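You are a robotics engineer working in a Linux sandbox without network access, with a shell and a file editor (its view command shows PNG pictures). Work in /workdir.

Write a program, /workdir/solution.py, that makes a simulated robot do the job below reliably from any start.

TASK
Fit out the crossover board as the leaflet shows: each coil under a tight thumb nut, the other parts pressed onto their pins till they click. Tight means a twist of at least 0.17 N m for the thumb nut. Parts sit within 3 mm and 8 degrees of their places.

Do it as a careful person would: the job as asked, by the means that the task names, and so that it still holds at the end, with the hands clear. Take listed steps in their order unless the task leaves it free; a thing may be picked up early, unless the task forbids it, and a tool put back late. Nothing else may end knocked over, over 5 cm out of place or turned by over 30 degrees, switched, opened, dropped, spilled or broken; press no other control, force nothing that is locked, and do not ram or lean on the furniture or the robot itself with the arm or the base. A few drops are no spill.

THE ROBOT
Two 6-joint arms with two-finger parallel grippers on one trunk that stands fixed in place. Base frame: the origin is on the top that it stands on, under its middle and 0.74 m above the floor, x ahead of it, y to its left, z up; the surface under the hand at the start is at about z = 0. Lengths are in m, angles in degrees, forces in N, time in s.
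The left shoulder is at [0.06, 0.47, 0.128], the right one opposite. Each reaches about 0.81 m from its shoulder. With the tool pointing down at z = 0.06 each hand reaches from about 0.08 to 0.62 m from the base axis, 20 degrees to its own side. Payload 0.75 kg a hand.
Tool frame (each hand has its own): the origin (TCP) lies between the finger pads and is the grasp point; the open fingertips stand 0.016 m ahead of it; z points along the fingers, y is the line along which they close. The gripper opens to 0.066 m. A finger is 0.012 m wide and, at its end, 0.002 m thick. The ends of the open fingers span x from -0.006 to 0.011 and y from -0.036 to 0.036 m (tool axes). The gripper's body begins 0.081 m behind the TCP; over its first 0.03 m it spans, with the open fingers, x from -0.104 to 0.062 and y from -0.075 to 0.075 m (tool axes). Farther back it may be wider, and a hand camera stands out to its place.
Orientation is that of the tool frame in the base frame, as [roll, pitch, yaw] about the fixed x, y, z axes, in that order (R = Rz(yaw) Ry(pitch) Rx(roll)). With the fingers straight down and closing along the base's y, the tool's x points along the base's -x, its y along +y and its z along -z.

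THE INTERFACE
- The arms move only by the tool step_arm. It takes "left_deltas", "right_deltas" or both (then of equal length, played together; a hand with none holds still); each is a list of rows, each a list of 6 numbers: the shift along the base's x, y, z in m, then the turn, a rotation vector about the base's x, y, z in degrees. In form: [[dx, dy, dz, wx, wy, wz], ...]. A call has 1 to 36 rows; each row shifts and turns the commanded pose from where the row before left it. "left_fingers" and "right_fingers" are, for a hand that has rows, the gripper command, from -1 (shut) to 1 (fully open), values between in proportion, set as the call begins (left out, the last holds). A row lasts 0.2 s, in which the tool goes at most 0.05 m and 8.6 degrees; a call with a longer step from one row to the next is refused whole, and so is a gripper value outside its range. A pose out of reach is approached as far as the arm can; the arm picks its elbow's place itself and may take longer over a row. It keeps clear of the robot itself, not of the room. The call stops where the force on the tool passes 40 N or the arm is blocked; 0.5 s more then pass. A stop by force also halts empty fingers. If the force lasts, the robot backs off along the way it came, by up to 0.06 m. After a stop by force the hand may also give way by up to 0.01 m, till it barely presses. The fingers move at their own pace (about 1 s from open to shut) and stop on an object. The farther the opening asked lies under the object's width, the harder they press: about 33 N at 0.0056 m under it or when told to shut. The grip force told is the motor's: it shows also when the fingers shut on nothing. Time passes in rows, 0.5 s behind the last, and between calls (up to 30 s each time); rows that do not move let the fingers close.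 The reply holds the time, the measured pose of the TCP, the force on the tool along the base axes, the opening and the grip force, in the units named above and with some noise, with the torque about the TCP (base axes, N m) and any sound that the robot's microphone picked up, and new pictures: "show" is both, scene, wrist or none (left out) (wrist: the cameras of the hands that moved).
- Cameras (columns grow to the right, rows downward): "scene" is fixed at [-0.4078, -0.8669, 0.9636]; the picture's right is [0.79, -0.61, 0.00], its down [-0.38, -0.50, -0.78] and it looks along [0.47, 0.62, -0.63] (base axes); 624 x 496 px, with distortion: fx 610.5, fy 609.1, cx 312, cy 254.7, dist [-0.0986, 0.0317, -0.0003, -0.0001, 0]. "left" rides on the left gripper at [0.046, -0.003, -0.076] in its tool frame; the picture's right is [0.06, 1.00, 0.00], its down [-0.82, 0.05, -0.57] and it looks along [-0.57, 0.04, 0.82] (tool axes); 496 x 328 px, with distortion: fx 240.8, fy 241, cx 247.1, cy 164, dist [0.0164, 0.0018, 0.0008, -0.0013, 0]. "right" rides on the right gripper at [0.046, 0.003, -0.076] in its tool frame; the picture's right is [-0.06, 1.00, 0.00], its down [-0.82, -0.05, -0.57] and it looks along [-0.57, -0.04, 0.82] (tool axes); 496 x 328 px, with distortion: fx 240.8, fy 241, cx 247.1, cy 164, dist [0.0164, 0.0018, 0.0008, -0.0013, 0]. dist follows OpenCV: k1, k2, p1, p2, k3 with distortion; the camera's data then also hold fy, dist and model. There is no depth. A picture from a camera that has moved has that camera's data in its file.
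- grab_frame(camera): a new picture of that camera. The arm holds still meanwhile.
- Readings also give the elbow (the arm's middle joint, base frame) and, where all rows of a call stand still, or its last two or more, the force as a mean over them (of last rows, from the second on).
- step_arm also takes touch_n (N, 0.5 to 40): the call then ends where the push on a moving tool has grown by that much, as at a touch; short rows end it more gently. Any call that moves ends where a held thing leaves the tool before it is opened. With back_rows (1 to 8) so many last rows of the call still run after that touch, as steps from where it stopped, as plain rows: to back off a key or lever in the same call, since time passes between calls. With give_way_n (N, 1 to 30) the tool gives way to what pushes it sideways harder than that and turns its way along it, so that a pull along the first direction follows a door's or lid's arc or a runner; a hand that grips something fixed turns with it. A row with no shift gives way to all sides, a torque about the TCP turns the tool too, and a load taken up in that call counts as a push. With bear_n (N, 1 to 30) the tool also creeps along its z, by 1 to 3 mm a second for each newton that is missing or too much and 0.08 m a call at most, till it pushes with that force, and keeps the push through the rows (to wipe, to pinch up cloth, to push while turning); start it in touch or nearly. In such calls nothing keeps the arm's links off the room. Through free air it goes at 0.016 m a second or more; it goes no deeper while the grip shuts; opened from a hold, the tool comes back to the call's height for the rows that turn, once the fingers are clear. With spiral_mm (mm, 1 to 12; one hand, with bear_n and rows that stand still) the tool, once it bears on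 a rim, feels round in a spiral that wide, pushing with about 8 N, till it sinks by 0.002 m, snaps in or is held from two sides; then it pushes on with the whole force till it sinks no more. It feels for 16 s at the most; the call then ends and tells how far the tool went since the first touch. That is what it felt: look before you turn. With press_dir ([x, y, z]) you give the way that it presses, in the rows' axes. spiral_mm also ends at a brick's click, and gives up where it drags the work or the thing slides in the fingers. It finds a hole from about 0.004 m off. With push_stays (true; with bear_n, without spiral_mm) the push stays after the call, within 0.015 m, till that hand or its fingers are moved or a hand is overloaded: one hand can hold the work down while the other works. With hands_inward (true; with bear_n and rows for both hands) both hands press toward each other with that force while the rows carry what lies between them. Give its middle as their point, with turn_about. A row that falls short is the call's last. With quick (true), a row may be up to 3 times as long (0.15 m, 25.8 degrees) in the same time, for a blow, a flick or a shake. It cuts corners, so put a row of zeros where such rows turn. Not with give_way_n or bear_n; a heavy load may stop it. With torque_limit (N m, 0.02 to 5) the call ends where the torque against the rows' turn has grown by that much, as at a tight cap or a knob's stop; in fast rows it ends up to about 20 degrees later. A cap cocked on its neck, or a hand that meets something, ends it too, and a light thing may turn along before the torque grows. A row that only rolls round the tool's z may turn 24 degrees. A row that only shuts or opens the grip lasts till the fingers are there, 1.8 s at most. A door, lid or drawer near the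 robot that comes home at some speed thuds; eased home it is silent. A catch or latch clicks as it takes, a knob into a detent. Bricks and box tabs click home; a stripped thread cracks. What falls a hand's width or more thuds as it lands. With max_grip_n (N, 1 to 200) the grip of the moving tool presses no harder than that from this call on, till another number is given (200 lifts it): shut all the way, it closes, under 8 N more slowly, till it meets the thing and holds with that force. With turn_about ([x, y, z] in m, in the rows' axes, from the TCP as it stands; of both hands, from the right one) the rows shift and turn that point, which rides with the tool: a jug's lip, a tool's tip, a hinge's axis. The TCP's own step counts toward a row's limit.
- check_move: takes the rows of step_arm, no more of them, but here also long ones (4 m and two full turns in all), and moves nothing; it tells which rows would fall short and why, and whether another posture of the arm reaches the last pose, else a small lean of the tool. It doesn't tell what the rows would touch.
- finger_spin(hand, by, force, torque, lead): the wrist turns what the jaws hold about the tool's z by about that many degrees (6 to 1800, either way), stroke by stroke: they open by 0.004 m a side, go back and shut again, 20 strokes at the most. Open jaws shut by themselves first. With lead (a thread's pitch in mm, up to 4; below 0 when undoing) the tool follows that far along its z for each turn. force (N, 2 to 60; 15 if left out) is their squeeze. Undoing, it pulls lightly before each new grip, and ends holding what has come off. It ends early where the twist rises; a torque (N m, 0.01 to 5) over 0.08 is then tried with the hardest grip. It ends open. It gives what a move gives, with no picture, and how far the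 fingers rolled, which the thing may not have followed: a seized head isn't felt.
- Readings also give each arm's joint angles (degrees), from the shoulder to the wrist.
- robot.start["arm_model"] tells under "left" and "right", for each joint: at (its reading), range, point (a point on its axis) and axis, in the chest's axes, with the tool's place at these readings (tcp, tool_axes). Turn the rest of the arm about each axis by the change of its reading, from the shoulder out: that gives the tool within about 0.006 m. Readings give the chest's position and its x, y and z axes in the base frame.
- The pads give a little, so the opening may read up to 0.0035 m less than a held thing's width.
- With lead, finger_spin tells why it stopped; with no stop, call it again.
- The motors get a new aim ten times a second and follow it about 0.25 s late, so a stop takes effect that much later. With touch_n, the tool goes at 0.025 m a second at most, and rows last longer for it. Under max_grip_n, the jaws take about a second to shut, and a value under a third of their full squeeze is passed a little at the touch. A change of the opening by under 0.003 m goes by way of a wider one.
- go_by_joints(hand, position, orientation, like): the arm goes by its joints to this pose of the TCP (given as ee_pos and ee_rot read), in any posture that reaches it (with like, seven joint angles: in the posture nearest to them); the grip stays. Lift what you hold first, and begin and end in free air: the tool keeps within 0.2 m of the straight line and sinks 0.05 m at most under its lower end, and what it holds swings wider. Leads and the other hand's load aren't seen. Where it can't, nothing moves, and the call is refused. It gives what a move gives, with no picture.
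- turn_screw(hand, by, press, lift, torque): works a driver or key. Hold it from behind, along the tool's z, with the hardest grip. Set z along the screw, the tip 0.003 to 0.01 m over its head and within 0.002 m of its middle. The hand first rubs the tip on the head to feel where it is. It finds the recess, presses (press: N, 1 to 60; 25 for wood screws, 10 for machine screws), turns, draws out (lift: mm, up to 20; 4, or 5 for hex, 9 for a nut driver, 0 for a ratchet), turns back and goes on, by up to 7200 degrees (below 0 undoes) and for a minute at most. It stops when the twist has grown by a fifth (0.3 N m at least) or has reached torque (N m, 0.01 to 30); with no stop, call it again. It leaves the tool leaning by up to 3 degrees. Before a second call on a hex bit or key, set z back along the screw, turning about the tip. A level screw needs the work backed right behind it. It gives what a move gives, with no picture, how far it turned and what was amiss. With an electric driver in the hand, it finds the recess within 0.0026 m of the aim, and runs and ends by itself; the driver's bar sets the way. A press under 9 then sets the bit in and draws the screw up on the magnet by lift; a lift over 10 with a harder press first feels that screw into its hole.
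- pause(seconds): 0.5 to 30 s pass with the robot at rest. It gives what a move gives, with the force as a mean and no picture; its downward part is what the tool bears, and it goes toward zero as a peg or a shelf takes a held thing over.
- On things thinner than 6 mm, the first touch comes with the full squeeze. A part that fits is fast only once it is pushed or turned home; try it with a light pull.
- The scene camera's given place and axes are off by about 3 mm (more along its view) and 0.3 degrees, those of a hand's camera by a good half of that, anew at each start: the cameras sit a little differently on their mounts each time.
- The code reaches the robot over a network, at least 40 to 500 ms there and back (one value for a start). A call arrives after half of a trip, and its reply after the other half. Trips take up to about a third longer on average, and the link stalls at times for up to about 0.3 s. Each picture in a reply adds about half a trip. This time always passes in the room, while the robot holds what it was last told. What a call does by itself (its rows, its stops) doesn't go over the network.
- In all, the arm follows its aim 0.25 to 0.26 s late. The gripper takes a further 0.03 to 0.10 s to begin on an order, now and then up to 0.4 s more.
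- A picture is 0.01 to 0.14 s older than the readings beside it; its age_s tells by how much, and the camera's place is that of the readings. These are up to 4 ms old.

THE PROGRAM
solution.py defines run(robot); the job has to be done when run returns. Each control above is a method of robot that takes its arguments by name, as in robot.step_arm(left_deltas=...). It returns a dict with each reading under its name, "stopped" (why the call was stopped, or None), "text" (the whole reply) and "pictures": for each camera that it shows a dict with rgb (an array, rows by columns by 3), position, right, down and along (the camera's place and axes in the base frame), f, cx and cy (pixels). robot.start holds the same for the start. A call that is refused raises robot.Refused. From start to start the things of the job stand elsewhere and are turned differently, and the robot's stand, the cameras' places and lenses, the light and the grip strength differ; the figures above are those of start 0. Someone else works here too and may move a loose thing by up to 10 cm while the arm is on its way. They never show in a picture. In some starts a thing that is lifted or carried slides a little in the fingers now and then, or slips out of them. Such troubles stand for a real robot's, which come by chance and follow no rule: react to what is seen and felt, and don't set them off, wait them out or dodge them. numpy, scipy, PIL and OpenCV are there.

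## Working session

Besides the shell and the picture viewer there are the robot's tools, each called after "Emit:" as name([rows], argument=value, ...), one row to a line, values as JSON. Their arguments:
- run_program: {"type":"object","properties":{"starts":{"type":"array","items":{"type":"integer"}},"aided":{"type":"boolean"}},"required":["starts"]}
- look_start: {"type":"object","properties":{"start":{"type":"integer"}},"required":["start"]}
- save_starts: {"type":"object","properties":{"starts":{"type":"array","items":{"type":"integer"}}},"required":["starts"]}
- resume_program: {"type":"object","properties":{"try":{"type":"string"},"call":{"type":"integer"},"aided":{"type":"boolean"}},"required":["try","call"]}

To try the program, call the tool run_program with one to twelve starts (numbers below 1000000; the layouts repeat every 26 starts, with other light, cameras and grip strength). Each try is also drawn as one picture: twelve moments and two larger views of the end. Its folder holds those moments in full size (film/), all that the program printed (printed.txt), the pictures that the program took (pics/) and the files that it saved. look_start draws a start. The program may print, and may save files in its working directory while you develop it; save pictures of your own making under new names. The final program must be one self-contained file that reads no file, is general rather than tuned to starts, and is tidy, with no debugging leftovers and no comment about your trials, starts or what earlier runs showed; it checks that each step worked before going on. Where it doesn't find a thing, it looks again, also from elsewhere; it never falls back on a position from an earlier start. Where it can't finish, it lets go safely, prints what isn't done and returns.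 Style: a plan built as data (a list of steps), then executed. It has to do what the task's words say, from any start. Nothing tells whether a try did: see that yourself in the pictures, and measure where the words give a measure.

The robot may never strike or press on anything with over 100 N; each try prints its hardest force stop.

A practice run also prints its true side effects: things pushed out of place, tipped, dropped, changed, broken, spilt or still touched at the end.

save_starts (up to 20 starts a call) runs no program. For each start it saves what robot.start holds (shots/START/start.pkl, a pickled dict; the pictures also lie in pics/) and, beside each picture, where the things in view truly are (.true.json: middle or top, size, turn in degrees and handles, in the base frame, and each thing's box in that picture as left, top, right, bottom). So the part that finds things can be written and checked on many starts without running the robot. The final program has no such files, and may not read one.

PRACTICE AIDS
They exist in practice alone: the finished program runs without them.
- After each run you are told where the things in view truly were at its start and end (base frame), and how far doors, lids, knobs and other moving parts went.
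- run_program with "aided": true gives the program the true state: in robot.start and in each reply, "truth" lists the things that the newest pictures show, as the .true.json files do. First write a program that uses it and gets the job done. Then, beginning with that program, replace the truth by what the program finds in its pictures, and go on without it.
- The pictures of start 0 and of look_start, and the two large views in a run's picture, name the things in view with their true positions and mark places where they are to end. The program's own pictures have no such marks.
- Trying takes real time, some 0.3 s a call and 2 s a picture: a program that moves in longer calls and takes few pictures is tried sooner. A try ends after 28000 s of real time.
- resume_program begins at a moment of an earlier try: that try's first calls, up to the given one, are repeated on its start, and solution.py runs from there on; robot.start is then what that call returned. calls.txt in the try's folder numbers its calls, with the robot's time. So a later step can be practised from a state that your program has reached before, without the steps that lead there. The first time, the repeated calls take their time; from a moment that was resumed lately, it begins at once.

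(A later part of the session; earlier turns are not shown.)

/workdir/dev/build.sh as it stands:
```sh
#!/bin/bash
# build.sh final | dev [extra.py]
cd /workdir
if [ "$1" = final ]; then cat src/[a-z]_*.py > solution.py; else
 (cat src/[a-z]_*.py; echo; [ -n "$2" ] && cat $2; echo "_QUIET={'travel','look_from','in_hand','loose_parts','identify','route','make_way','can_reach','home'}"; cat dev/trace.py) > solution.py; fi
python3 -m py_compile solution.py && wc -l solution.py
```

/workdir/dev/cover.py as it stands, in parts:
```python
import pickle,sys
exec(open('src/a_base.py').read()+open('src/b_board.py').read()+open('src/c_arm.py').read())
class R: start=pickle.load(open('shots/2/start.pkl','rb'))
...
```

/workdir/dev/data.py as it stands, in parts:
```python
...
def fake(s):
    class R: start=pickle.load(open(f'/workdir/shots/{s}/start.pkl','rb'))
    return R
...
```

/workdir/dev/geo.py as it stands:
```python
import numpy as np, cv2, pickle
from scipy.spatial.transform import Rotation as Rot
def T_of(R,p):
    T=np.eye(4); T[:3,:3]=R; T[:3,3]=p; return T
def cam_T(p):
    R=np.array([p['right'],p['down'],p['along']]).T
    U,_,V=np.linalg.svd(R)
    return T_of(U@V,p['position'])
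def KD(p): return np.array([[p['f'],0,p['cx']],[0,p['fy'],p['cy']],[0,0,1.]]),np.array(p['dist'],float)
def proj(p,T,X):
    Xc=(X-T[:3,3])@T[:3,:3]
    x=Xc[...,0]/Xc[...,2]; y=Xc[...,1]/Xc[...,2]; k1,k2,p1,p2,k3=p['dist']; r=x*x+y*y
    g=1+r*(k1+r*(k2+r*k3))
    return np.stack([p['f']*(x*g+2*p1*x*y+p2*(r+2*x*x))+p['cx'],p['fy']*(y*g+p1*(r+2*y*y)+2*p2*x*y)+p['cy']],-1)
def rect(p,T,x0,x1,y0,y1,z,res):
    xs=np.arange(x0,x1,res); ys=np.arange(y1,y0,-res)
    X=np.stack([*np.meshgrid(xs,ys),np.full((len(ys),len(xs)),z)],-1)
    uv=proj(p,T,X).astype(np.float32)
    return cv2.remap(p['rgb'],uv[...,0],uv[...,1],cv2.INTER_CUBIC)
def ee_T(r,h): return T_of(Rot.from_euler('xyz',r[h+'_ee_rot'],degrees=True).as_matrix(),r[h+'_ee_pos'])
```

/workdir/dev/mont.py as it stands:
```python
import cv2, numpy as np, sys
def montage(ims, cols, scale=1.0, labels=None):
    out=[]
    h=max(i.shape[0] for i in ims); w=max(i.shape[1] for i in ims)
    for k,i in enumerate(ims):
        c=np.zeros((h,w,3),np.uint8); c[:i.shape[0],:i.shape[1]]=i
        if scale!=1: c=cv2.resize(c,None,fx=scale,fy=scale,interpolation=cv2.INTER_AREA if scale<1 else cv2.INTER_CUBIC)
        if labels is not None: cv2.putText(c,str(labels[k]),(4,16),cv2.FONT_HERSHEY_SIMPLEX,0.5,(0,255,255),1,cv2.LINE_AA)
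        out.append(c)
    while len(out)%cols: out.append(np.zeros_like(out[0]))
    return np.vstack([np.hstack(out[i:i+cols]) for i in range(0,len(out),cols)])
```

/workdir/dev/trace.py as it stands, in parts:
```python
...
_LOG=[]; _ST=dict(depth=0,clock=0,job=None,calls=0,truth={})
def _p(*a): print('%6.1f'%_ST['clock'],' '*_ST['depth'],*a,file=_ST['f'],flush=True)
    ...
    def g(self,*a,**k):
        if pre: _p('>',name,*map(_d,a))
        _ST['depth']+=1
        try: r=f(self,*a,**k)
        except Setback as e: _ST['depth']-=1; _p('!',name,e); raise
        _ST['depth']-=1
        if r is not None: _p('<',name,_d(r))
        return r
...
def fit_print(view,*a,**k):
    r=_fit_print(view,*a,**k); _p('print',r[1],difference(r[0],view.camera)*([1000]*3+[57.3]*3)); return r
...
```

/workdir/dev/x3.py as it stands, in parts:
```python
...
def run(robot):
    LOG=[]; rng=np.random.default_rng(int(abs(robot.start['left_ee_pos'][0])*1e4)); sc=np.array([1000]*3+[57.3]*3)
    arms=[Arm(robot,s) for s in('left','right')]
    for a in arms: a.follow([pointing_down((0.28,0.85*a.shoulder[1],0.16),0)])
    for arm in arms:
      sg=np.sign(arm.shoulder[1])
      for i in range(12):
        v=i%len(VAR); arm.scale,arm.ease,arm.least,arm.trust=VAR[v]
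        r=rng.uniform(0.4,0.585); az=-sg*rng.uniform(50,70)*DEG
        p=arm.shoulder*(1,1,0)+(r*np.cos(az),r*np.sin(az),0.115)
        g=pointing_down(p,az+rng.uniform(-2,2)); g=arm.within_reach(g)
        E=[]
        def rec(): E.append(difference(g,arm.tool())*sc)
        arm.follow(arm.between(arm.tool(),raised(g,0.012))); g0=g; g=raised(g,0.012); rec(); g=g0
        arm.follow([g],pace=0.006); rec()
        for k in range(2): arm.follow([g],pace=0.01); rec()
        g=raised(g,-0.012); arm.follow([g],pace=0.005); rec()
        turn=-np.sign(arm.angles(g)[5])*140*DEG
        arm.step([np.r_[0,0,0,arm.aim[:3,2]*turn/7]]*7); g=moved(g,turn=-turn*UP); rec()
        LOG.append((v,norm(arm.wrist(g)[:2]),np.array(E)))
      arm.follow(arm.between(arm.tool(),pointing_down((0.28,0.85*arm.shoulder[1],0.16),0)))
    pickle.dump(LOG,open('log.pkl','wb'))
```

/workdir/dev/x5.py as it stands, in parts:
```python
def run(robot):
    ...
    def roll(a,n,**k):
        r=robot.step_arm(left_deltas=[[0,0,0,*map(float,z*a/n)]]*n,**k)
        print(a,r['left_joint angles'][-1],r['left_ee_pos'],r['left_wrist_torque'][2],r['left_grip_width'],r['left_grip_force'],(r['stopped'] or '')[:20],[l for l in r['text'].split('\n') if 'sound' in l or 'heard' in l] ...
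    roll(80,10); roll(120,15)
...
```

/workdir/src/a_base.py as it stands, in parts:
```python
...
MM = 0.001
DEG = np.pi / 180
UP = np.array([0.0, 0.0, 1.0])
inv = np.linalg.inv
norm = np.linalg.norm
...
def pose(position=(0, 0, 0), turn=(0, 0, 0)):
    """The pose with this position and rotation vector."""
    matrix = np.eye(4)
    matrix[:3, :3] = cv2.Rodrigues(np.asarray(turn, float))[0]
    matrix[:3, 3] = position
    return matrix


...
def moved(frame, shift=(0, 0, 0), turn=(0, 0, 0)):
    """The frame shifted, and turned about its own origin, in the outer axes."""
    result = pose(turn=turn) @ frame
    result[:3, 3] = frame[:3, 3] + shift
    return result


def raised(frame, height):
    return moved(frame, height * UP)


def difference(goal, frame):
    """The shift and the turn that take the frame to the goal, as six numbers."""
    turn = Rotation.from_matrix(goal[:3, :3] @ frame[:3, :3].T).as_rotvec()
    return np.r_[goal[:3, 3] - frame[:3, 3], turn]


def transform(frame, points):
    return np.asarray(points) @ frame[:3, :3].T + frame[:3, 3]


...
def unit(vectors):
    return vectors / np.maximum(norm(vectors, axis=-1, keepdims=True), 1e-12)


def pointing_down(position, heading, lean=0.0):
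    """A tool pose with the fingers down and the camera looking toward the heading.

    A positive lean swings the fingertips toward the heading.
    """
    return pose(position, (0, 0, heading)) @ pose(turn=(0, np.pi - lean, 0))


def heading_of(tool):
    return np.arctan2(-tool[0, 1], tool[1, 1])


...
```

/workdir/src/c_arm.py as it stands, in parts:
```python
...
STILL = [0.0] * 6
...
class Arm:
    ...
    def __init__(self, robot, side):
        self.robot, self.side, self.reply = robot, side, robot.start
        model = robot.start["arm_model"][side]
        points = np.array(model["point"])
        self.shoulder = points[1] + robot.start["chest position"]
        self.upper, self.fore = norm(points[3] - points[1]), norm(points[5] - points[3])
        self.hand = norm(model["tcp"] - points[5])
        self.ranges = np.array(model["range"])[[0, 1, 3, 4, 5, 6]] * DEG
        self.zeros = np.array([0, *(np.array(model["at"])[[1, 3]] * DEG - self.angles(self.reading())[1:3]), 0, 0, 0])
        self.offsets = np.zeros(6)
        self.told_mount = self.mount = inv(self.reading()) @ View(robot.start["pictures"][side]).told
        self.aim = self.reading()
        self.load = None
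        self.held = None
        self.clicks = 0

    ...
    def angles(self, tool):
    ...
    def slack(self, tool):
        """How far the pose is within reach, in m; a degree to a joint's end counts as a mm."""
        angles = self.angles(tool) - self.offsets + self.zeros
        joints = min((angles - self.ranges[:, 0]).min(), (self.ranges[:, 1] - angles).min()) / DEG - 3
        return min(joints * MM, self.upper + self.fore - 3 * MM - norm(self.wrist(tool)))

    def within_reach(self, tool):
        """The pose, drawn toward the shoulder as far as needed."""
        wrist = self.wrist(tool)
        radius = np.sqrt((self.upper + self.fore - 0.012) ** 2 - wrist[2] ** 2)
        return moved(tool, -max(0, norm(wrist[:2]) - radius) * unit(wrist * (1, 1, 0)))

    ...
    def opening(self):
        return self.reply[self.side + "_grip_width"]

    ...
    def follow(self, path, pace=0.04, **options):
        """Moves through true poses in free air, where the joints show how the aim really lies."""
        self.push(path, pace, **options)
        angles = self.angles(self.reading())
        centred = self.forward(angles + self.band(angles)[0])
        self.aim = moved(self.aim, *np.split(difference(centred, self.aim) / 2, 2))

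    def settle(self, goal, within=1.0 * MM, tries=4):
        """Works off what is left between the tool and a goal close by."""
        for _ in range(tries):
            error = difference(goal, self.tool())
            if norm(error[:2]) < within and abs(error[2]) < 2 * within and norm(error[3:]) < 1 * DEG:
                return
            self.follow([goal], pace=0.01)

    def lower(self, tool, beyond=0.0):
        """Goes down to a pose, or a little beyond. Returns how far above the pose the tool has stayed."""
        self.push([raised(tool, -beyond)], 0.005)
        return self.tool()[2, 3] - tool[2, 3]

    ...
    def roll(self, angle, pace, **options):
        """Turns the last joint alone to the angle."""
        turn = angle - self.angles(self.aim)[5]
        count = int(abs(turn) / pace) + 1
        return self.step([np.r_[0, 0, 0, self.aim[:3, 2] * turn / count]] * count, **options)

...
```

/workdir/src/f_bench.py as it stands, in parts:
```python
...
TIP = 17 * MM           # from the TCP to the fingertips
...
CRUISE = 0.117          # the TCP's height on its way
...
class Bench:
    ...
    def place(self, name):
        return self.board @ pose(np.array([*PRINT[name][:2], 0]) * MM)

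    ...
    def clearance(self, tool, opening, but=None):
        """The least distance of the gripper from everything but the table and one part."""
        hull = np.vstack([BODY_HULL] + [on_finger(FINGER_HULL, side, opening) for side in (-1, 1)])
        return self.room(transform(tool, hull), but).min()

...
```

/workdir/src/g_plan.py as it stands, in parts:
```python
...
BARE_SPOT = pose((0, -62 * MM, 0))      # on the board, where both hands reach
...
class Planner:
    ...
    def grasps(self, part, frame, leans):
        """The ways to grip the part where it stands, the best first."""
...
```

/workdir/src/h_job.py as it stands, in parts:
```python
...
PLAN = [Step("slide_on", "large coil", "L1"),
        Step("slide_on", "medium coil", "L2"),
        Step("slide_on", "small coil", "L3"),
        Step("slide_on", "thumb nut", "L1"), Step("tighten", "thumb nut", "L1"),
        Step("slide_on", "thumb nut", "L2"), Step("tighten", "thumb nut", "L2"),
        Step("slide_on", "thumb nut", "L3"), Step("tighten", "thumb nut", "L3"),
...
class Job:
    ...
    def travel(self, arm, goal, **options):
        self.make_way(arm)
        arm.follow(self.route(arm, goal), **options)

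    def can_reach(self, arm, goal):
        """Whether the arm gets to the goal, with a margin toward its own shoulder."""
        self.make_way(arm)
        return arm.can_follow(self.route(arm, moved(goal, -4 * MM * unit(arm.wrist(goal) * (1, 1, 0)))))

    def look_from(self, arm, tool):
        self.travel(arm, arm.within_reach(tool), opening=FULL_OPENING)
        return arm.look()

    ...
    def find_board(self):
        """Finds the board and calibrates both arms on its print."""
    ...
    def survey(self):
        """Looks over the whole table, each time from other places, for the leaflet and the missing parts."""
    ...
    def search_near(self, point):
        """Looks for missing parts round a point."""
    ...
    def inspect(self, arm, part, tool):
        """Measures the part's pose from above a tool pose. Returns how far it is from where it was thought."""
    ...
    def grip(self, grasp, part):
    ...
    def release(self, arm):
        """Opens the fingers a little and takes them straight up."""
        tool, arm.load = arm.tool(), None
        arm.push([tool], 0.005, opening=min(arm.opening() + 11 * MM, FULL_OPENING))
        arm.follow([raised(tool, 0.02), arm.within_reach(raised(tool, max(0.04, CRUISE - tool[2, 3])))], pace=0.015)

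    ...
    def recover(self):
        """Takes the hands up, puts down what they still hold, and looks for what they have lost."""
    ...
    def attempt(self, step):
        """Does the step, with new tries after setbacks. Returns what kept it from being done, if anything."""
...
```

```bash
cd /workdir/dev; export OMP_NUM_THREADS=1; cat > t_tmp.py <<'E'
from data import *
job=Job(fake(3)); a=job.arms[0]; print(a.ranges/DEG,a.upper,a.fore,a.hand,a.zeros/DEG)
for r in (0.25,0.33,0.41,0.49):
  for lean in (50,-40):
    o=''
    for h in range(0,181,30):
        t=pointing_down(a.shoulder*(1,1,0)+(r,0,0.02),h*DEG,lean*DEG); q=a.angles(t)/DEG
        o+=f' | h{h}: s{a.slack(t)*1000:4.0f} r{q[3]:4.0f} p{q[4]:4.0f}'
    print(r,lean,o)
E
python3 t_tmp.py; grep -n "BODY\|body" /workdir/dev/geo.py /workdir/dev/fing*.py | head
```

```text
[[-175.  175.]
 [-104.   70.]
 [   2.  178.]
 [-175.  175.]
 [-105.  126.]
 [-175.  175.]] 0.30591531507918984 0.29995843045328796 0.19973267133846678 [ 0.   78.61 11.57  0.    0.    0.  ]
0.25 50  | h0: s  -8 r 180 p  32 | h30: s  10 r  99 p  44 | h60: s  22 r  65 p  57 | h90: s  21 r  44 p  71 | h120: s  15 r  28 p  82 | h150: s   4 r  14 p  91 | h180: s  -8 r   0 p  94
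0.25 -40  | h0: s  38 r   0 p  85 | h30: s  41 r -13 p  82 | h60: s  48 r -26 p  75 | h90: s  39 r -40 p  63 | h120: s  26 r -57 p  50 | h150: s  14 r -84 p  32 | h180: s  -8 r-180 p  10
0.33 50  | h0: s  -8 r 180 p  28 | h30: s  23 r 106 p  38 | h60: s  31 r  68 p  56 | h90: s  29 r  47 p  73 | h120: s  21 r  31 p  89 | h150: s   9 r  16 p 101 | h180: s  -8 r   0 p 105
0.33 -40  | h0: s  28 r   0 p  95 | h30: s  32 r -14 p  91 | h60: s  41 r -27 p  81 | h90: s  49 r -41 p  66 | h120: s  41 r -58 p  48 | h150: s  29 r -86 p  28 | h180: s  -8 r-180 p   9
0.41 50  | h0: s  -8 r 180 p  21 | h30: s  34 r 103 p  34 | h60: s  41 r  67 p  55 | h90: s  34 r  47 p  77 | h120: s  24 r  33 p  97 | h150: s  10 r  18 p 113 | h180: s  -8 r   0 p 120
0.41 -40  | h0: s  15 r   0 p 108 | h30: s  21 r -15 p 102 | h60: s  29 r -28 p  89 | h90: s  38 r -41 p  70 | h120: s  48 r -56 p  50 | h150: s  45 r -77 p  26 | h180: s  -8 r-180 p   4
0.49 50  | h0: s  -8 r 180 p  13 | h30: s  44 r  93 p  31 | h60: s  35 r  64 p  57 | h90: s  22 r  47 p  83 | h120: s   6 r  37 p 110 | h150: s -25 r  26 p 136 | h180: s -40 r   0 p 142
0.49 -40  | h0: s -17 r   0 p 134 | h30: s  -7 r -20 p 130 | h60: s  13 r -29 p 101 | h90: s  26 r -40 p  77 | h120: s  37 r -51 p  53 | h150: s  45 r -64 p  27 | h180: s  -8 r  -0 p   3
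```

```bash
cd /workdir; python3 - <<'E'
p='src/c_arm.py'; s=open(p).read()
s=s.replace('''[[0, 1, 3, 4, 5, 6]] * DEG
''','''[[0, 1, 3, 4, 5, 6]] * DEG
        self.ranges[4, 0] = 12 * DEG    # the wrist stays bent, clear of its singular pose
''',1)
open(p,'w').write(s)
E
cat > dev/x6.py <<'E'

def run(robot):
    job = Job(robot); key=tuple(robot.start['left_ee_pos'][:2]); b=job.bench
    known={8:(0.3543,0.2215),9:(0.287,0.0222),10:(0.2848,0.044),11:(0.2848,0.0462),12:(0.3583,0.2131),13:(0.3498,0.042),14:(0.339,0.0969),15:(0.3349,0.1096),16:(0.3396,0.0967),17:(0.3305,0.1218),18:(0.3212,0.1459),19:(0.2791,0.073)}
    s=min(known,key=lambda k:norm(np.subtract(known[k],key))+1e-3*0)
    if s in (14,16): s=14 if robot.start['left_ee_pos'][2]<0.25 else 16
    rng=np.random.default_rng(s)
    job.find_board(); job.survey()
    if s<=13:
        spot=(b.board@BARE_SPOT)[:3,3]
        for arm in job.arms:
            az=arm.angles(pointing_down(spot,0))[0]
            for lean,h in ((48,70),(-38,-50),(48,-50),(-38,100)):
                t=pointing_down(spot+0.08*UP,az+h*DEG,lean*DEG)
                if arm.slack(t)>0.005 and b.clearance(t,0.066)>0.01 and job.can_reach(arm,t):
                    v=job.look_from(arm,t); _p('LEAN',arm.side,lean,h,difference(t,arm.tool())*([1000]*3+[57.3]*3))
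                    cam,n,_=fit_print(v,b.board,np.array([5*MM]*3+[1.5*DEG]*3),reaches=(8,6,5,4,3,2,1.5))
                    _p('LEANERR',arm.side,lean,h,n,difference(cam@inv(arm.mount),v.tool)*([1000]*3+[57.3]*3))
        for step in PLAN[9:]: job.attempt(step)
        if s%2==0:
            job.attempt(PLAN[0]); job.attempt(PLAN[3]); job.attempt(PLAN[4])
            arm=job.arms[0]; centre=b.place('L1')[:3,3]+(0.028+0.003+TIP)*UP
            tool=pointing_down(centre,arm.angles(pointing_down(centre,0))[0]-30*DEG)
            job.travel(arm,raised(tool,0.025),opening=0.036); arm.settle(raised(tool,0.025)); arm.lower(tool); arm.settle(tool); arm.step([STILL],opening=0)
            a0=arm.angles(arm.aim)[5]; tz=[]
            for k in range(1,25): tz.append(arm.roll(a0-k*3*DEG,3*DEG)['left_wrist_torque'][2])
            _p('UNDO',tz); job.release(arm)
        return
    parts=list(b.parts); rng.shuffle(parts); count={}
    for part in parts:
        count[part.name]=count.get(part.name,0)+1
        if count[part.name]>2: continue
        try:
            grasp=next((g for g in job.planner.grasps(part,part.frame,(0,))[:10] if g.cost<12 and job.can_reach(g.arm,g.tool(part.frame))),None)
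            if grasp is None: continue
            arm=grasp.arm
            job.inspect(arm,part,grasp.tool(part.frame)); job.grip(grasp,part)
            target=transform(b.board,(rng.uniform(-0.13,0.13),rng.uniform(-0.07,0.07),0)) if rng.random()<0.4 else part.middle*0.8+0.2*b.board[:3,3]
            t=arm.tool(); d=unit((b.board[:3,3]-t[:3,3])*(1,1,0)); 
            if arm.slack(pointing_down((*target[:2],CRUISE),heading_of(t)))<0.01: target=part.middle
            p0=moved(t,np.r_[target[:2],CRUISE]-t[:3,3]-0.03*d)
            job.travel(arm,p0); arm.load=None; b.parts.remove(part)
            arm.follow([arm.within_reach(moved(p0,0.06*d))],pace=rng.choice([0.02,0.038]),opening=arm.opening()+0.008)
            _p('DROP',part.name,target*1000)
            ident=job.identify; job.identify=lambda *a:None; job.search_near(target); job.identify=ident
            T=[t for t in _ST['last'] if t['name']==part.name and norm(np.array(t['centre'][:2])-target[:2])<0.15] if _ST.get('last') else []
            T.sort(key=lambda t:norm(np.array(t['centre'][:2])-target[:2])-0.05*(t['tilt']>10)); _p('TRUTH',T)
            if T:
                c=np.array(T[0]['centre']); az=arm.angles(pointing_down(c,0))[0]
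                for h in (-135,-45,45,135):
                    t=pointing_down(c*(1,1,0)+0.11*UP,az+h*DEG,5*DEG)@pose((0.03,0,0))
                    if arm.slack(t)>0.005 and b.clearance(t,0.066)>0.01 and job.can_reach(arm,t): job.look_from(arm,t); _LOG[-1]['close']=(part.name,T[0])
        except Setback as e:
            _p('SETBACK',e); job.recover()
E
dev/build.sh dev dev/x6.py
```

```text
1516 solution.py
```

Emit:
run_program(starts=[8,9,10,11,12,13,14,15,16,17,18,19], aided=true)

```text
start 8: the program ran to its end; ended at 924 s after 418 calls; force stops 0; side effects: none; picture: runs/020_start8/film.png
truly, at the start (base frame, m): large coil middle [0.241, 0.255, 0.014], turned -107.0 degrees; medium coil middle [0.468, 0.433, 0.011], turned -123.0 degrees; small coil middle [0.539, 0.359, 0.008], turned 143.0 degrees; thumb nut middle [0.241, 0.391, 0.007], turned -67.0 degrees; thumb nut middle [0.468, 0.184, 0.007], turned -45.0 degrees; blue capacitor middle [0.151, -0.009, 0.024], turned 161.0 degrees; black capacitor middle [0.087, -0.124, 0.018], turned 5.0 degrees; yellow capacitor middle [0.156, -0.293, 0.014], turned 68.0 degrees; red capacitor middle [0.297, -0.185, 0.012], turned 124.0 degrees; tweeter fuse middle [0.487, -0.404, 0.012], turned 173.0 degrees; cement resistor middle [0.358, -0.286, 0.017], turned 80.0 degrees; cement resistor middle [0.461, -0.082, 0.017], turned -172.0 degrees; terminal strip middle [0.255, -0.398, 0.01], turned -97.0 degrees; terminal strip middle [0.469, -0.147, 0.01], turned 171.0 degrees; leaflet middle [0.629, 0.083, 0.133], turned -90.0 degrees
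truly, at the end (base frame, m): large coil middle [0.362, 0.158, 0.036], turned -75.0 degrees; medium coil middle [0.468, 0.433, 0.011], turned -123.0 degrees; small coil middle [0.539, 0.359, 0.008], turned 143.0 degrees; thumb nut middle [0.241, 0.391, 0.007], turned -67.0 degrees; thumb nut middle [0.362, 0.158, 0.057], turned -25.0 degrees; blue capacitor middle [0.3, 0.165, 0.046], turned -90.0 degrees; black capacitor middle [0.3, 0.112, 0.04], turned -90.0 degrees; yellow capacitor middle [0.3, 0.055, 0.036], turned -90.0 degrees; red capacitor middle [0.3, -0.002, 0.034], turned 90.0 degrees; tweeter fuse middle [0.3, -0.06, 0.034], turned -90.0 degrees; cement resistor middle [0.362, -0.03, 0.039], turned 89.0 degrees; cement resistor middle [0.362, -0.074, 0.039], turned -90.0 degrees; terminal strip middle [0.254, -0.025, 0.032], turned -90.0 degrees; terminal strip middle [0.254, 0.125, 0.032], turned 90.0 degrees; leaflet middle [0.629, 0.083, 0.133], turned -90.0 degrees

start 9: the program ran to its end; ended at 676 s after 297 calls; force stops 0; side effects: none; picture: runs/020_start9/film.png
truly, at the start (base frame, m): large coil middle [0.131, 0.177, 0.014], turned -43.0 degrees; medium coil middle [0.141, 0.074, 0.011], turned -84.0 degrees; small coil middle [0.262, 0.352, 0.008], turned -29.0 degrees; thumb nut middle [0.403, 0.417, 0.007], turned 123.0 degrees; thumb nut middle [0.275, 0.262, 0.007], turned 142.0 degrees; thumb nut middle [0.364, 0.496, 0.007], turned 76.0 degrees; blue capacitor middle [0.51, -0.272, 0.024], turned 162.0 degrees; black capacitor middle [0.277, -0.402, 0.018], turned 109.0 degrees; yellow capacitor middle [0.292, -0.324, 0.014], turned 121.0 degrees; red capacitor middle [0.415, -0.385, 0.012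], turned 123.0 degrees; tweeter fuse middle [0.337, -0.237, 0.012], turned 30.0 degrees; cement resistor middle [0.162, -0.067, 0.017], turned -169.0 degrees; cement resistor middle [0.321, -0.429, 0.017], turned 5.0 degrees; terminal strip middle [0.121, -0.258, 0.01], turned 30.0 degrees; terminal strip middle [0.246, -0.231, 0.01], turned 128.0 degrees; leaflet middle [0.622, 0.038, 0.133], turned -88.0 degrees
truly, at the end (base frame, m): large coil middle [0.131, 0.177, 0.014], turned -43.0 degrees; medium coil middle [0.141, 0.074, 0.011], turned -84.0 degrees; small coil middle [0.262, 0.352, 0.008], turned -29.0 degrees; thumb nut middle [0.275, 0.262, 0.007], turned 142.0 degrees; thumb nut middle [0.364, 0.496, 0.007], turned 76.0 degrees; blue capacitor middle [0.3, 0.115, 0.046], turned -90.0 degrees; black capacitor middle [0.3, 0.062, 0.04], turned -90.0 degrees; yellow capacitor middle [0.3, 0.005, 0.036], turned 90.0 degrees; red capacitor middle [0.3, -0.052, 0.034], turned -90.0 degrees; tweeter fuse middle [0.3, -0.11, 0.034], turned 90.0 degrees; cement resistor middle [0.361, -0.125, 0.039], turned -90.0 degrees; cement resistor middle [0.362, -0.08, 0.039], turned 90.0 degrees; terminal strip middle [0.254, 0.075, 0.032], turned -90.0 degrees; terminal strip middle [0.254, -0.075, 0.032], turned 90.0 degrees; leaflet middle [0.622, 0.038, 0.133], turned -88.0 degrees

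start 10: the program ran to its end; ended at 892 s after 419 calls; force stops 0; side effects: none; picture: runs/020_start10/film.png
truly, at the start (base frame, m): large coil middle [0.152, 0.237, 0.014], turned -151.0 degrees; medium coil middle [0.184, 0.36, 0.011], turned 140.0 degrees; small coil middle [0.411, 0.288, 0.008], turned -26.0 degrees; thumb nut middle [0.159, -0.008, 0.007], turned -95.0 degrees; thumb nut middle [0.355, 0.482, 0.007], turned 20.0 degrees; thumb nut middle [0.366, 0.419, 0.007], turned -1.0 degrees; blue capacitor middle [0.141, -0.058, 0.024], turned -12.0 degrees; black capacitor middle [0.608, -0.344, 0.018], turned 48.0 degrees; yellow capacitor middle [0.287, -0.232, 0.014], turned -116.0 degrees; red capacitor middle [0.343, -0.356, 0.012], turned 70.0 degrees; tweeter fuse middle [0.467, -0.22, 0.012], turned 150.0 degrees; cement resistor middle [0.284, -0.287, 0.017], turned 93.0 degrees; cement resistor middle [0.373, -0.195, 0.017], turned 101.0 degrees; terminal strip middle [0.195, -0.449, 0.01], turned -80.0 degrees; terminal strip middle [0.151, -0.172, 0.01], turned 134.0 degrees; leaflet middle [0.61, 0.021, 0.133], turned -89.0 degrees
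truly, at the end (base frame, m): large coil middle [0.363, 0.107, 0.036], turned -122.0 degrees; medium coil middle [0.184, 0.36, 0.011], turned 140.0 degrees; thumb nut middle [0.362, 0.108, 0.057], turned -84.0 degrees; thumb nut middle [0.355, 0.482, 0.007], turned 20.0 degrees; thumb nut middle [0.366, 0.419, 0.007], turned -1.0 degrees; blue capacitor middle [0.3, 0.115, 0.046], turned 90.0 degrees; black capacitor middle [0.3, 0.062, 0.04], turned 89.0 degrees; yellow capacitor middle [0.3, 0.005, 0.036], turned -90.0 degrees; red capacitor middle [0.3, -0.052, 0.034], turned 89.0 degrees; tweeter fuse middle [0.3, -0.11, 0.034], turned -90.0 degrees; cement resistor middle [0.362, -0.08, 0.039], turned 90.0 degrees; cement resistor middle [0.362, -0.124, 0.039], turned 90.0 degrees; terminal strip middle [0.254, -0.075, 0.032], turned -90.0 degrees; terminal strip middle [0.254, 0.075, 0.032], turned -90.0 degrees; leaflet middle [0.61, 0.021, 0.133], turned -89.0 degrees

start 11: the program ran to its end; ended at 636 s after 289 calls; force stops 0; side effects: none; picture: runs/020_start11/film.png
truly, at the start (base frame, m): large coil middle [0.42, 0.091, 0.014], turned -165.0 degrees; medium coil middle [0.102, -0.002, 0.011], turned -44.0 degrees; small coil middle [0.053, 0.332, 0.008], turned 23.0 degrees; thumb nut middle [0.377, 0.208, 0.007], turned 179.0 degrees; thumb nut middle [0.355, 0.127, 0.007], turned -101.0 degrees; thumb nut middle [0.374, 0.276, 0.007], turned 132.0 degrees; blue capacitor middle [0.318, -0.303, 0.024], turned 54.0 degrees; black capacitor middle [0.254, -0.388, 0.018], turned -142.0 degrees; yellow capacitor middle [0.307, -0.374, 0.014], turned -66.0 degrees; red capacitor middle [0.136, -0.199, 0.012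], turned 162.0 degrees; tweeter fuse middle [0.45, -0.322, 0.012], turned -1.0 degrees; cement resistor middle [0.194, -0.42, 0.017], turned 83.0 degrees; cement resistor middle [0.202, -0.31, 0.017], turned 119.0 degrees; terminal strip middle [0.152, -0.26, 0.01], turned -127.0 degrees; terminal strip middle [0.216, -0.49, 0.01], turned -49.0 degrees; leaflet middle [0.578, -0.067, 0.133], turned -91.0 degrees
truly, at the end (base frame, m): large coil middle [0.42, 0.091, 0.014], turned -165.0 degrees; medium coil middle [0.102, -0.002, 0.011], turned -44.0 degrees; thumb nut middle [0.377, 0.208, 0.007], turned 179.0 degrees; thumb nut middle [0.355, 0.127, 0.007], turned -101.0 degrees; thumb nut middle [0.374, 0.276, 0.007], turned 132.0 degrees; blue capacitor middle [0.25, 0.065, 0.046], turned -91.0 degrees; black capacitor middle [0.25, 0.012, 0.04], turned -91.0 degrees; yellow capacitor middle [0.25, -0.045, 0.036], turned 90.0 degrees; red capacitor middle [0.25, -0.102, 0.034], turned 90.0 degrees; tweeter fuse middle [0.25, -0.16, 0.034], turned 90.0 degrees; cement resistor middle [0.312, -0.174, 0.039], turned 91.0 degrees; cement resistor middle [0.312, -0.13, 0.039], turned 90.0 degrees; terminal strip middle [0.204, 0.025, 0.032], turned -91.0 degrees; terminal strip middle [0.204, -0.125, 0.032], turned -90.0 degrees; leaflet middle [0.578, -0.067, 0.133], turned -91.0 degrees

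start 12: the program ran to its end; ended at 965 s after 428 calls; force stops 0; side effects: none; picture: runs/020_start12/film.png
truly, at the start (base frame, m): large coil middle [0.312, 0.386, 0.014], turned 132.0 degrees; medium coil middle [0.322, 0.308, 0.011], turned 180.0 degrees; small coil middle [0.446, 0.476, 0.008], turned 103.0 degrees; thumb nut middle [0.131, 0.22, 0.007], turned -171.0 degrees; thumb nut middle [0.111, 0.004, 0.007], turned -121.0 degrees; thumb nut middle [0.456, 0.344, 0.007], turned -139.0 degrees; blue capacitor middle [0.318, -0.247, 0.024], turned -20.0 degrees; black capacitor middle [0.479, -0.275, 0.018], turned -97.0 degrees; yellow capacitor middle [0.051, -0.247, 0.014], turned -139.0 degrees; red capacitor middle [0.407, -0.011, 0.012], turned 129.0 degrees; tweeter fuse middle [0.439, -0.241, 0.012], turned -51.0 degrees; cement resistor middle [0.333, -0.195, 0.017], turned -93.0 degrees; cement resistor middle [0.151, -0.337, 0.017], turned -108.0 degrees; terminal strip middle [0.403, -0.291, 0.01], turned 29.0 degrees; terminal strip middle [0.229, -0.248, 0.01], turned -123.0 degrees; leaflet middle [0.569, 0.05, 0.133], turned -90.0 degrees
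truly, at the end (base frame, m): large coil middle [0.311, 0.158, 0.036], turned 103.0 degrees; medium coil middle [0.322, 0.308, 0.011], turned 180.0 degrees; small coil middle [0.446, 0.476, 0.008], turned 103.0 degrees; thumb nut middle [0.312, 0.158, 0.057], turned -116.0 degrees; thumb nut middle [0.111, 0.004, 0.007], turned -121.0 degrees; thumb nut middle [0.456, 0.344, 0.007], turned -139.0 degrees; blue capacitor middle [0.25, 0.165, 0.046], turned 89.0 degrees; black capacitor middle [0.25, 0.112, 0.04], turned 90.0 degrees; yellow capacitor middle [0.25, 0.055, 0.036], turned -90.0 degrees; red capacitor middle [0.25, -0.002, 0.034], turned 90.0 degrees; tweeter fuse middle [0.25, -0.06, 0.034], turned 90.0 degrees; cement resistor middle [0.312, -0.03, 0.039], turned -90.0 degrees; cement resistor middle [0.312, -0.074, 0.039], turned -90.0 degrees; terminal strip middle [0.204, 0.125, 0.032], turned -90.0 degrees; terminal strip middle [0.204, -0.025, 0.032], turned -90.0 degrees; leaflet middle [0.569, 0.05, 0.133], turned -90.0 degrees

start 13: the program ran to its end; ended at 620 s after 285 calls; force stops 0; side effects: none; picture: runs/020_start13/film.png
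truly, at the start (base frame, m): large coil middle [0.464, -0.06, 0.014], turned 49.0 degrees; medium coil middle [0.446, 0.126, 0.011], turned 23.0 degrees; small coil middle [0.232, 0.449, 0.008], turned -53.0 degrees; thumb nut middle [0.101, 0.147, 0.007], turned -48.0 degrees; thumb nut middle [0.436, 0.341, 0.007], turned 105.0 degrees; thumb nut middle [0.454, 0.275, 0.007], turned -27.0 degrees; blue capacitor middle [0.37, -0.34, 0.024], turned -31.0 degrees; black capacitor middle [0.52, -0.258, 0.018], turned -72.0 degrees; yellow capacitor middle [0.36, -0.262, 0.014], turned 155.0 degrees; red capacitor middle [0.156, -0.261, 0.012], turned -111.0 degrees; tweeter fuse middle [0.128, -0.044, 0.012], turned -58.0 degrees; cement resistor middle [0.471, -0.14, 0.017], turned 74.0 degrees; cement resistor middle [0.466, -0.21, 0.017], turned 20.0 degrees; terminal strip middle [0.427, -0.403, 0.01], turned 10.0 degrees; terminal strip middle [0.221, -0.416, 0.01], turned 167.0 degrees; leaflet middle [0.615, -0.014, 0.133], turned -90.0 degrees
truly, at the end (base frame, m): large coil middle [0.464, -0.06, 0.014], turned 49.0 degrees; medium coil middle [0.446, 0.126, 0.011], turned 23.0 degrees; small coil middle [0.232, 0.449, 0.008], turned -53.0 degrees; thumb nut middle [0.101, 0.147, 0.007], turned -48.0 degrees; thumb nut middle [0.436, 0.341, 0.007], turned 105.0 degrees; thumb nut middle [0.454, 0.275, 0.007], turned -27.0 degrees; blue capacitor middle [0.3, 0.115, 0.046], turned -89.0 degrees; black capacitor middle [0.3, 0.062, 0.04], turned -89.0 degrees; yellow capacitor middle [0.3, 0.005, 0.036], turned -91.0 degrees; red capacitor middle [0.3, -0.052, 0.034], turned -90.0 degrees; tweeter fuse middle [0.3, -0.11, 0.034], turned 90.0 degrees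; cement resistor middle [0.362, -0.124, 0.039], turned 90.0 degrees; cement resistor middle [0.362, -0.08, 0.039], turned 89.0 degrees; terminal strip middle [0.254, 0.075, 0.032], turned -90.0 degrees; terminal strip middle [0.254, -0.075, 0.032], turned -90.0 degrees; leaflet middle [0.615, -0.014, 0.133], turned -90.0 degrees

start 14: the program ran to its end; ended at 1215 s after 536 calls; force stops 0; side effects: none; picture: runs/020_start14/film.png
truly, at the start (base frame, m): large coil middle [0.105, 0.03, 0.014], turned 174.0 degrees; medium coil middle [0.4, 0.289, 0.011], turned -66.0 degrees; small coil middle [0.175, 0.194, 0.008], turned 112.0 degrees; thumb nut middle [0.282, 0.226, 0.007], turned 117.0 degrees; thumb nut middle [0.319, 0.285, 0.007], turned -97.0 degrees; thumb nut middle [0.399, 0.351, 0.007], turned -51.0 degrees; blue capacitor middle [0.137, -0.095, 0.024], turned -179.0 degrees; black capacitor middle [0.428, -0.44, 0.018], turned 26.0 degrees; yellow capacitor middle [0.39, -0.331, 0.014], turned 15.0 degrees; red capacitor middle [0.145, -0.187, 0.012], turned -85.0 degrees; tweeter fuse middle [0.225, -0.292, 0.012], turned -157.0 degrees; cement resistor middle [0.293, -0.452, 0.017], turned -106.0 degrees; cement resistor middle [0.355, -0.259, 0.017], turned 136.0 degrees; terminal strip middle [0.424, -0.247, 0.01], turned -38.0 degrees; terminal strip middle [0.442, -0.192, 0.01], turned -81.0 degrees; leaflet middle [0.589, 0.039, 0.133], turned -86.0 degrees
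truly, at the end (base frame, m): large coil middle [0.128, 0.03, 0.014], turned 171.0 degrees; medium coil middle [0.399, 0.281, 0.011], turned -62.0 degrees; small coil middle [0.207, 0.213, 0.008], turned 108.0 degrees; thumb nut middle [0.282, 0.226, 0.007], turned 117.0 degrees; thumb nut middle [0.475, 0.081, 0.007], turned 73.0 degrees; thumb nut middle [0.362, 0.339, 0.007], turned 121.0 degrees; blue capacitor middle [0.179, -0.065, 0.014], turned 74.0 degrees; black capacitor middle [0.447, -0.501, 0.011], turned 90.0 degrees; yellow capacitor middle [0.157, 0.095, 0.009], turned 164.0 degrees; red capacitor middle [0.319, -0.095, 0.029], turned -95.0 degrees; tweeter fuse middle [0.234, -0.265, 0.012], turned -146.0 degrees; cement resistor middle [0.245, -0.124, 0.029], turned -62.0 degrees; cement resistor middle [0.317, -0.186, 0.01], turned -95.0 degrees; terminal strip middle [0.464, -0.298, 0.008], turned -25.0 degrees; terminal strip middle [0.289, -0.009, 0.033], turned 111.0 degrees; leaflet middle [0.589, 0.039, 0.133], turned -86.0 degrees

start 15: the program ran to its end; ended at 1018 s after 487 calls; force stops 0; side effects: none; picture: runs/020_start15/film.png
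truly, at the start (base frame, m): large coil middle [0.114, 0.264, 0.014], turned 68.0 degrees; medium coil middle [0.225, 0.274, 0.011], turned 151.0 degrees; small coil middle [0.256, 0.409, 0.008], turned 97.0 degrees; thumb nut middle [0.318, 0.27, 0.007], turned -102.0 degrees; thumb nut middle [0.388, 0.046, 0.007], turned -33.0 degrees; blue capacitor middle [0.173, -0.225, 0.024], turned 79.0 degrees; black capacitor middle [0.194, -0.177, 0.018], turned -44.0 degrees; yellow capacitor middle [0.399, -0.198, 0.014], turned 170.0 degrees; red capacitor middle [0.245, -0.193, 0.012], turned -156.0 degrees; cement resistor middle [0.325, -0.168, 0.017], turned 26.0 degrees; cement resistor middle [0.298, -0.207, 0.017], turned 14.0 degrees; terminal strip middle [0.417, -0.075, 0.01], turned -66.0 degrees; terminal strip middle [0.515, -0.195, 0.01], turned -165.0 degrees; leaflet middle [0.561, 0.108, 0.133], turned -92.0 degrees
truly, at the end (base frame, m): large coil middle [0.126, 0.248, 0.014], turned 69.0 degrees; medium coil middle [0.228, 0.258, 0.011], turned 152.0 degrees; small coil middle [0.255, 0.359, 0.008], turned 94.0 degrees; thumb nut middle [0.313, 0.255, 0.007], turned -97.0 degrees; thumb nut middle [0.261, -0.027, 0.029], turned -33.0 degrees; blue capacitor middle [0.108, -0.253, 0.014], turned -179.0 degrees; black capacitor middle [0.111, -0.133, 0.018], turned -41.0 degrees; yellow capacitor middle [0.345, -0.311, 0.009], turned 164.0 degrees; red capacitor middle [0.292, -0.324, 0.007], turned -151.0 degrees; tweeter fuse middle [0.209, -0.127, 0.007], turned -103.0 degrees; cement resistor middle [0.321, -0.156, 0.017], turned 37.0 degrees; cement resistor middle [0.302, -0.213, 0.007], turned 16.0 degrees; terminal strip middle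 [0.417, -0.075, 0.01], turned -66.0 degrees; terminal strip middle [0.482, -0.165, 0.01], turned -162.0 degrees; leaflet middle [0.561, 0.108, 0.133], turned -92.0 degrees

start 16: the program ran to its end; ended at 978 s after 478 calls; force stops 0; side effects: none; picture: runs/020_start16/film.png
truly, at the start (base frame, m): large coil middle [0.106, 0.283, 0.014], turned 145.0 degrees; medium coil middle [0.488, 0.134, 0.011], turned -24.0 degrees; small coil middle [0.322, 0.402, 0.008], turned 91.0 degrees; thumb nut middle [0.338, 0.501, 0.007], turned -38.0 degrees; thumb nut middle [0.36, 0.308, 0.007], turned -108.0 degrees; thumb nut middle [0.542, 0.266, 0.007], turned 33.0 degrees; blue capacitor middle [0.321, -0.397, 0.024], turned -81.0 degrees; black capacitor middle [0.464, -0.218, 0.018], turned -50.0 degrees; yellow capacitor middle [0.303, -0.237, 0.014], turned -96.0 degrees; red capacitor middle [0.437, -0.355, 0.012], turned -33.0 degrees; tweeter fuse middle [0.494, -0.261, 0.012], turned -149.0 degrees; cement resistor middle [0.216, -0.322, 0.017], turned 36.0 degrees; cement resistor middle [0.502, -0.141, 0.017], turned 64.0 degrees; terminal strip middle [0.48, 0.022, 0.01], turned -177.0 degrees; terminal strip middle [0.18, 0.002, 0.01], turned -172.0 degrees; leaflet middle [0.63, -0.03, 0.133], turned -91.0 degrees
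truly, at the end (base frame, m): large coil middle [0.089, 0.305, 0.014], turned 148.0 degrees; medium coil middle [0.466, 0.12, 0.011], turned -19.0 degrees; small coil middle [0.312, 0.427, 0.015], turned 105.0 degrees; thumb nut middle [0.342, 0.438, 0.007], turned -56.0 degrees; thumb nut middle [0.356, 0.276, 0.007], turned -117.0 degrees; thumb nut middle [0.542, 0.266, 0.007], turned 33.0 degrees; blue capacitor middle [0.329, -0.421, 0.024], turned 99.0 degrees; yellow capacitor middle [0.271, -0.295, 0.014], turned -98.0 degrees; red capacitor middle [0.444, -0.382, 0.012], turned -34.0 degrees; tweeter fuse middle [0.289, 0.143, 0.032], turned 130.0 degrees; cement resistor middle [0.228, -0.288, 0.017], turned 37.0 degrees; cement resistor middle [0.487, -0.133, 0.017], turned 45.0 degrees

start 17: the program ran to its end; ended at 1204 s after 529 calls; force stops 0; side effects: none; picture: runs/020_start17/film.png
truly, at the start (base frame, m): large coil middle [0.452, 0.325, 0.014], turned 106.0 degrees; medium coil middle [0.457, 0.227, 0.011], turned -2.0 degrees; small coil middle [0.48, 0.447, 0.008], turned -84.0 degrees; thumb nut middle [0.471, -0.005, 0.007], turned -46.0 degrees; thumb nut middle [0.289, 0.359, 0.007], turned -123.0 degrees; thumb nut middle [0.207, 0.142, 0.007], turned -32.0 degrees; blue capacitor middle [0.14, -0.122, 0.024], turned 8.0 degrees; black capacitor middle [0.47, -0.07, 0.018], turned 122.0 degrees; yellow capacitor middle [0.406, -0.151, 0.014], turned -150.0 degrees; red capacitor middle [0.088, -0.169, 0.012], turned -58.0 degrees; tweeter fuse middle [0.205, -0.414, 0.012], turned 167.0 degrees; cement resistor middle [0.324, -0.403, 0.017], turned 46.0 degrees; cement resistor middle [0.267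, -0.201, 0.017], turned -41.0 degrees; terminal strip middle [0.267, -0.271, 0.01], turned -70.0 degrees; terminal strip middle [0.471, -0.241, 0.01], turned -160.0 degrees; leaflet middle [0.62, -0.012, 0.133], turned -88.0 degrees
truly, at the end (base frame, m): large coil middle [0.43, 0.285, 0.014], turned 99.0 degrees; medium coil middle [0.444, 0.194, 0.011], turned -2.0 degrees; small coil middle [0.459, 0.403, 0.008], turned -85.0 degrees; thumb nut middle [0.471, -0.005, 0.007], turned -46.0 degrees; thumb nut middle [0.349, 0.109, 0.029], turned -42.0 degrees; blue capacitor middle [0.077, -0.12, 0.024], turned -173.0 degrees; black capacitor middle [0.473, -0.028, 0.011], turned 2.0 degrees; yellow capacitor middle [0.398, -0.138, 0.014], turned -150.0 degrees; red capacitor middle [0.068, -0.195, 0.012], turned -60.0 degrees; tweeter fuse middle [0.205, -0.414, 0.012], turned 167.0 degrees; cement resistor middle [0.301, -0.246, 0.007], turned -48.0 degrees; cement resistor middle [0.278, -0.157, 0.017], turned -33.0 degrees; terminal strip middle [0.262, -0.241, 0.01], turned -77.0 degrees; terminal strip middle [0.452, -0.208, 0.01], turned -159.0 degrees; leaflet middle [0.62, -0.011, 0.133], turned -88.0 degrees

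start 18: the program ran to its end; ended at 1166 s after 533 calls; force stops 0; side effects: none; picture: runs/020_start18/film.png
truly, at the start (base frame, m): large coil middle [0.323, 0.204, 0.014], turned 159.0 degrees; medium coil middle [0.409, 0.173, 0.011], turned 120.0 degrees; small coil middle [0.422, 0.242, 0.008], turned -75.0 degrees; thumb nut middle [0.435, 0.047, 0.007], turned -115.0 degrees; thumb nut middle [0.403, -0.086, 0.007], turned -92.0 degrees; thumb nut middle [0.399, 0.301, 0.007], turned 67.0 degrees; blue capacitor middle [0.05, -0.09, 0.024], turned -1.0 degrees; black capacitor middle [0.218, -0.372, 0.018], turned 133.0 degrees; yellow capacitor middle [0.139, -0.138, 0.014], turned -82.0 degrees; red capacitor middle [0.116, -0.019, 0.012], turned 19.0 degrees; tweeter fuse middle [0.137, -0.205, 0.012], turned 94.0 degrees; cement resistor middle [0.237, -0.293, 0.017], turned 149.0 degrees; cement resistor middle [0.438, -0.164, 0.017], turned -128.0 degrees; terminal strip middle [0.462, -0.311, 0.01], turned -111.0 degrees; terminal strip middle [0.401, -0.251, 0.01], turned 65.0 degrees; leaflet middle [0.57, -0.035, 0.133], turned -90.0 degrees
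truly, at the end (base frame, m): large coil middle [0.235, 0.193, 0.014], turned 156.0 degrees; medium coil middle [0.424, 0.201, 0.011], turned 124.0 degrees; small coil middle [0.394, 0.172, 0.008], turned -74.0 degrees; thumb nut middle [0.459, 0.061, 0.007], turned -60.0 degrees; thumb nut middle [0.403, -0.086, 0.007], turned -92.0 degrees; thumb nut middle [0.43, 0.379, 0.007], turned -117.0 degrees; blue capacitor middle [0.246, -0.005, 0.036], turned -177.0 degrees; black capacitor middle [0.306, -0.472, 0.011], turned -103.0 degrees; yellow capacitor middle [0.268, -0.037, 0.034], turned -16.0 degrees; red capacitor middle [0.118, -0.022, 0.012], turned 19.0 degrees; tweeter fuse middle [0.229, 0.129, 0.01], turned -40.0 degrees; cement resistor middle [0.238, -0.273, 0.017], turned 149.0 degrees; cement resistor middle [0.43, -0.16, 0.017], turned -148.0 degrees; terminal strip middle [0.336, -0.109, 0.032], turned -111.0 degrees; terminal strip middle [0.387, -0.244, 0.01], turned 74.0 degrees; leaflet middle [0.57, -0.035, 0.133], turned -90.0 degrees

start 19: the program ran to its end; ended at 989 s after 493 calls; force stops 0; side effects: none; picture: runs/020_start19/film.png
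truly, at the start (base frame, m): large coil middle [0.085, 0.261, 0.014], turned 170.0 degrees; medium coil middle [0.359, 0.352, 0.011], turned 61.0 degrees; small coil middle [0.416, 0.279, 0.008], turned 152.0 degrees; thumb nut middle [0.156, 0.163, 0.007], turned 39.0 degrees; thumb nut middle [0.225, 0.401, 0.007], turned -73.0 degrees; thumb nut middle [0.275, 0.47, 0.007], turned 110.0 degrees; blue capacitor middle [0.238, -0.202, 0.024], turned -163.0 degrees; black capacitor middle [0.243, -0.293, 0.018], turned -79.0 degrees; yellow capacitor middle [0.417, -0.129, 0.014], turned -144.0 degrees; red capacitor middle [0.12, -0.051, 0.012], turned -91.0 degrees; tweeter fuse middle [0.365, -0.226, 0.012], turned -178.0 degrees; cement resistor middle [-0.006, -0.074, 0.017], turned 2.0 degrees; cement resistor middle [0.07, -0.312, 0.017], turned 87.0 degrees; terminal strip middle [0.303, -0.171, 0.01], turned 27.0 degrees; terminal strip middle [0.167, -0.367, 0.01], turned 99.0 degrees; leaflet middle [0.568, -0.008, 0.133], turned -91.0 degrees
truly, at the end (base frame, m): large coil middle [0.078, 0.068, 0.014], turned 99.0 degrees; medium coil middle [0.348, 0.314, 0.011], turned 55.0 degrees; small coil middle [0.417, 0.278, 0.008], turned 147.0 degrees; thumb nut middle [0.153, 0.205, 0.007], turned -16.0 degrees; thumb nut middle [0.229, 0.359, 0.007], turned -82.0 degrees; thumb nut middle [0.275, 0.47, 0.007], turned 110.0 degrees; blue capacitor middle [0.21, -0.169, 0.014], turned 7.0 degrees; black capacitor middle [0.269, -0.255, 0.011], turned 3.0 degrees; red capacitor middle [0.105, -0.048, 0.012], turned -81.0 degrees; tweeter fuse middle [0.354, -0.2, 0.012], turned -178.0 degrees; cement resistor middle [-0.006, -0.074, 0.017], turned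 2.0 degrees; cement resistor middle [0.093, -0.269, 0.017], turned 67.0 degrees; terminal strip middle [0.299, -0.157, 0.01], turned 35.0 degrees; terminal strip middle [0.167, -0.367, 0.01], turned 99.0 degrees; leaflet middle [0.568, -0.008, 0.133], turned -91.0 degrees
```

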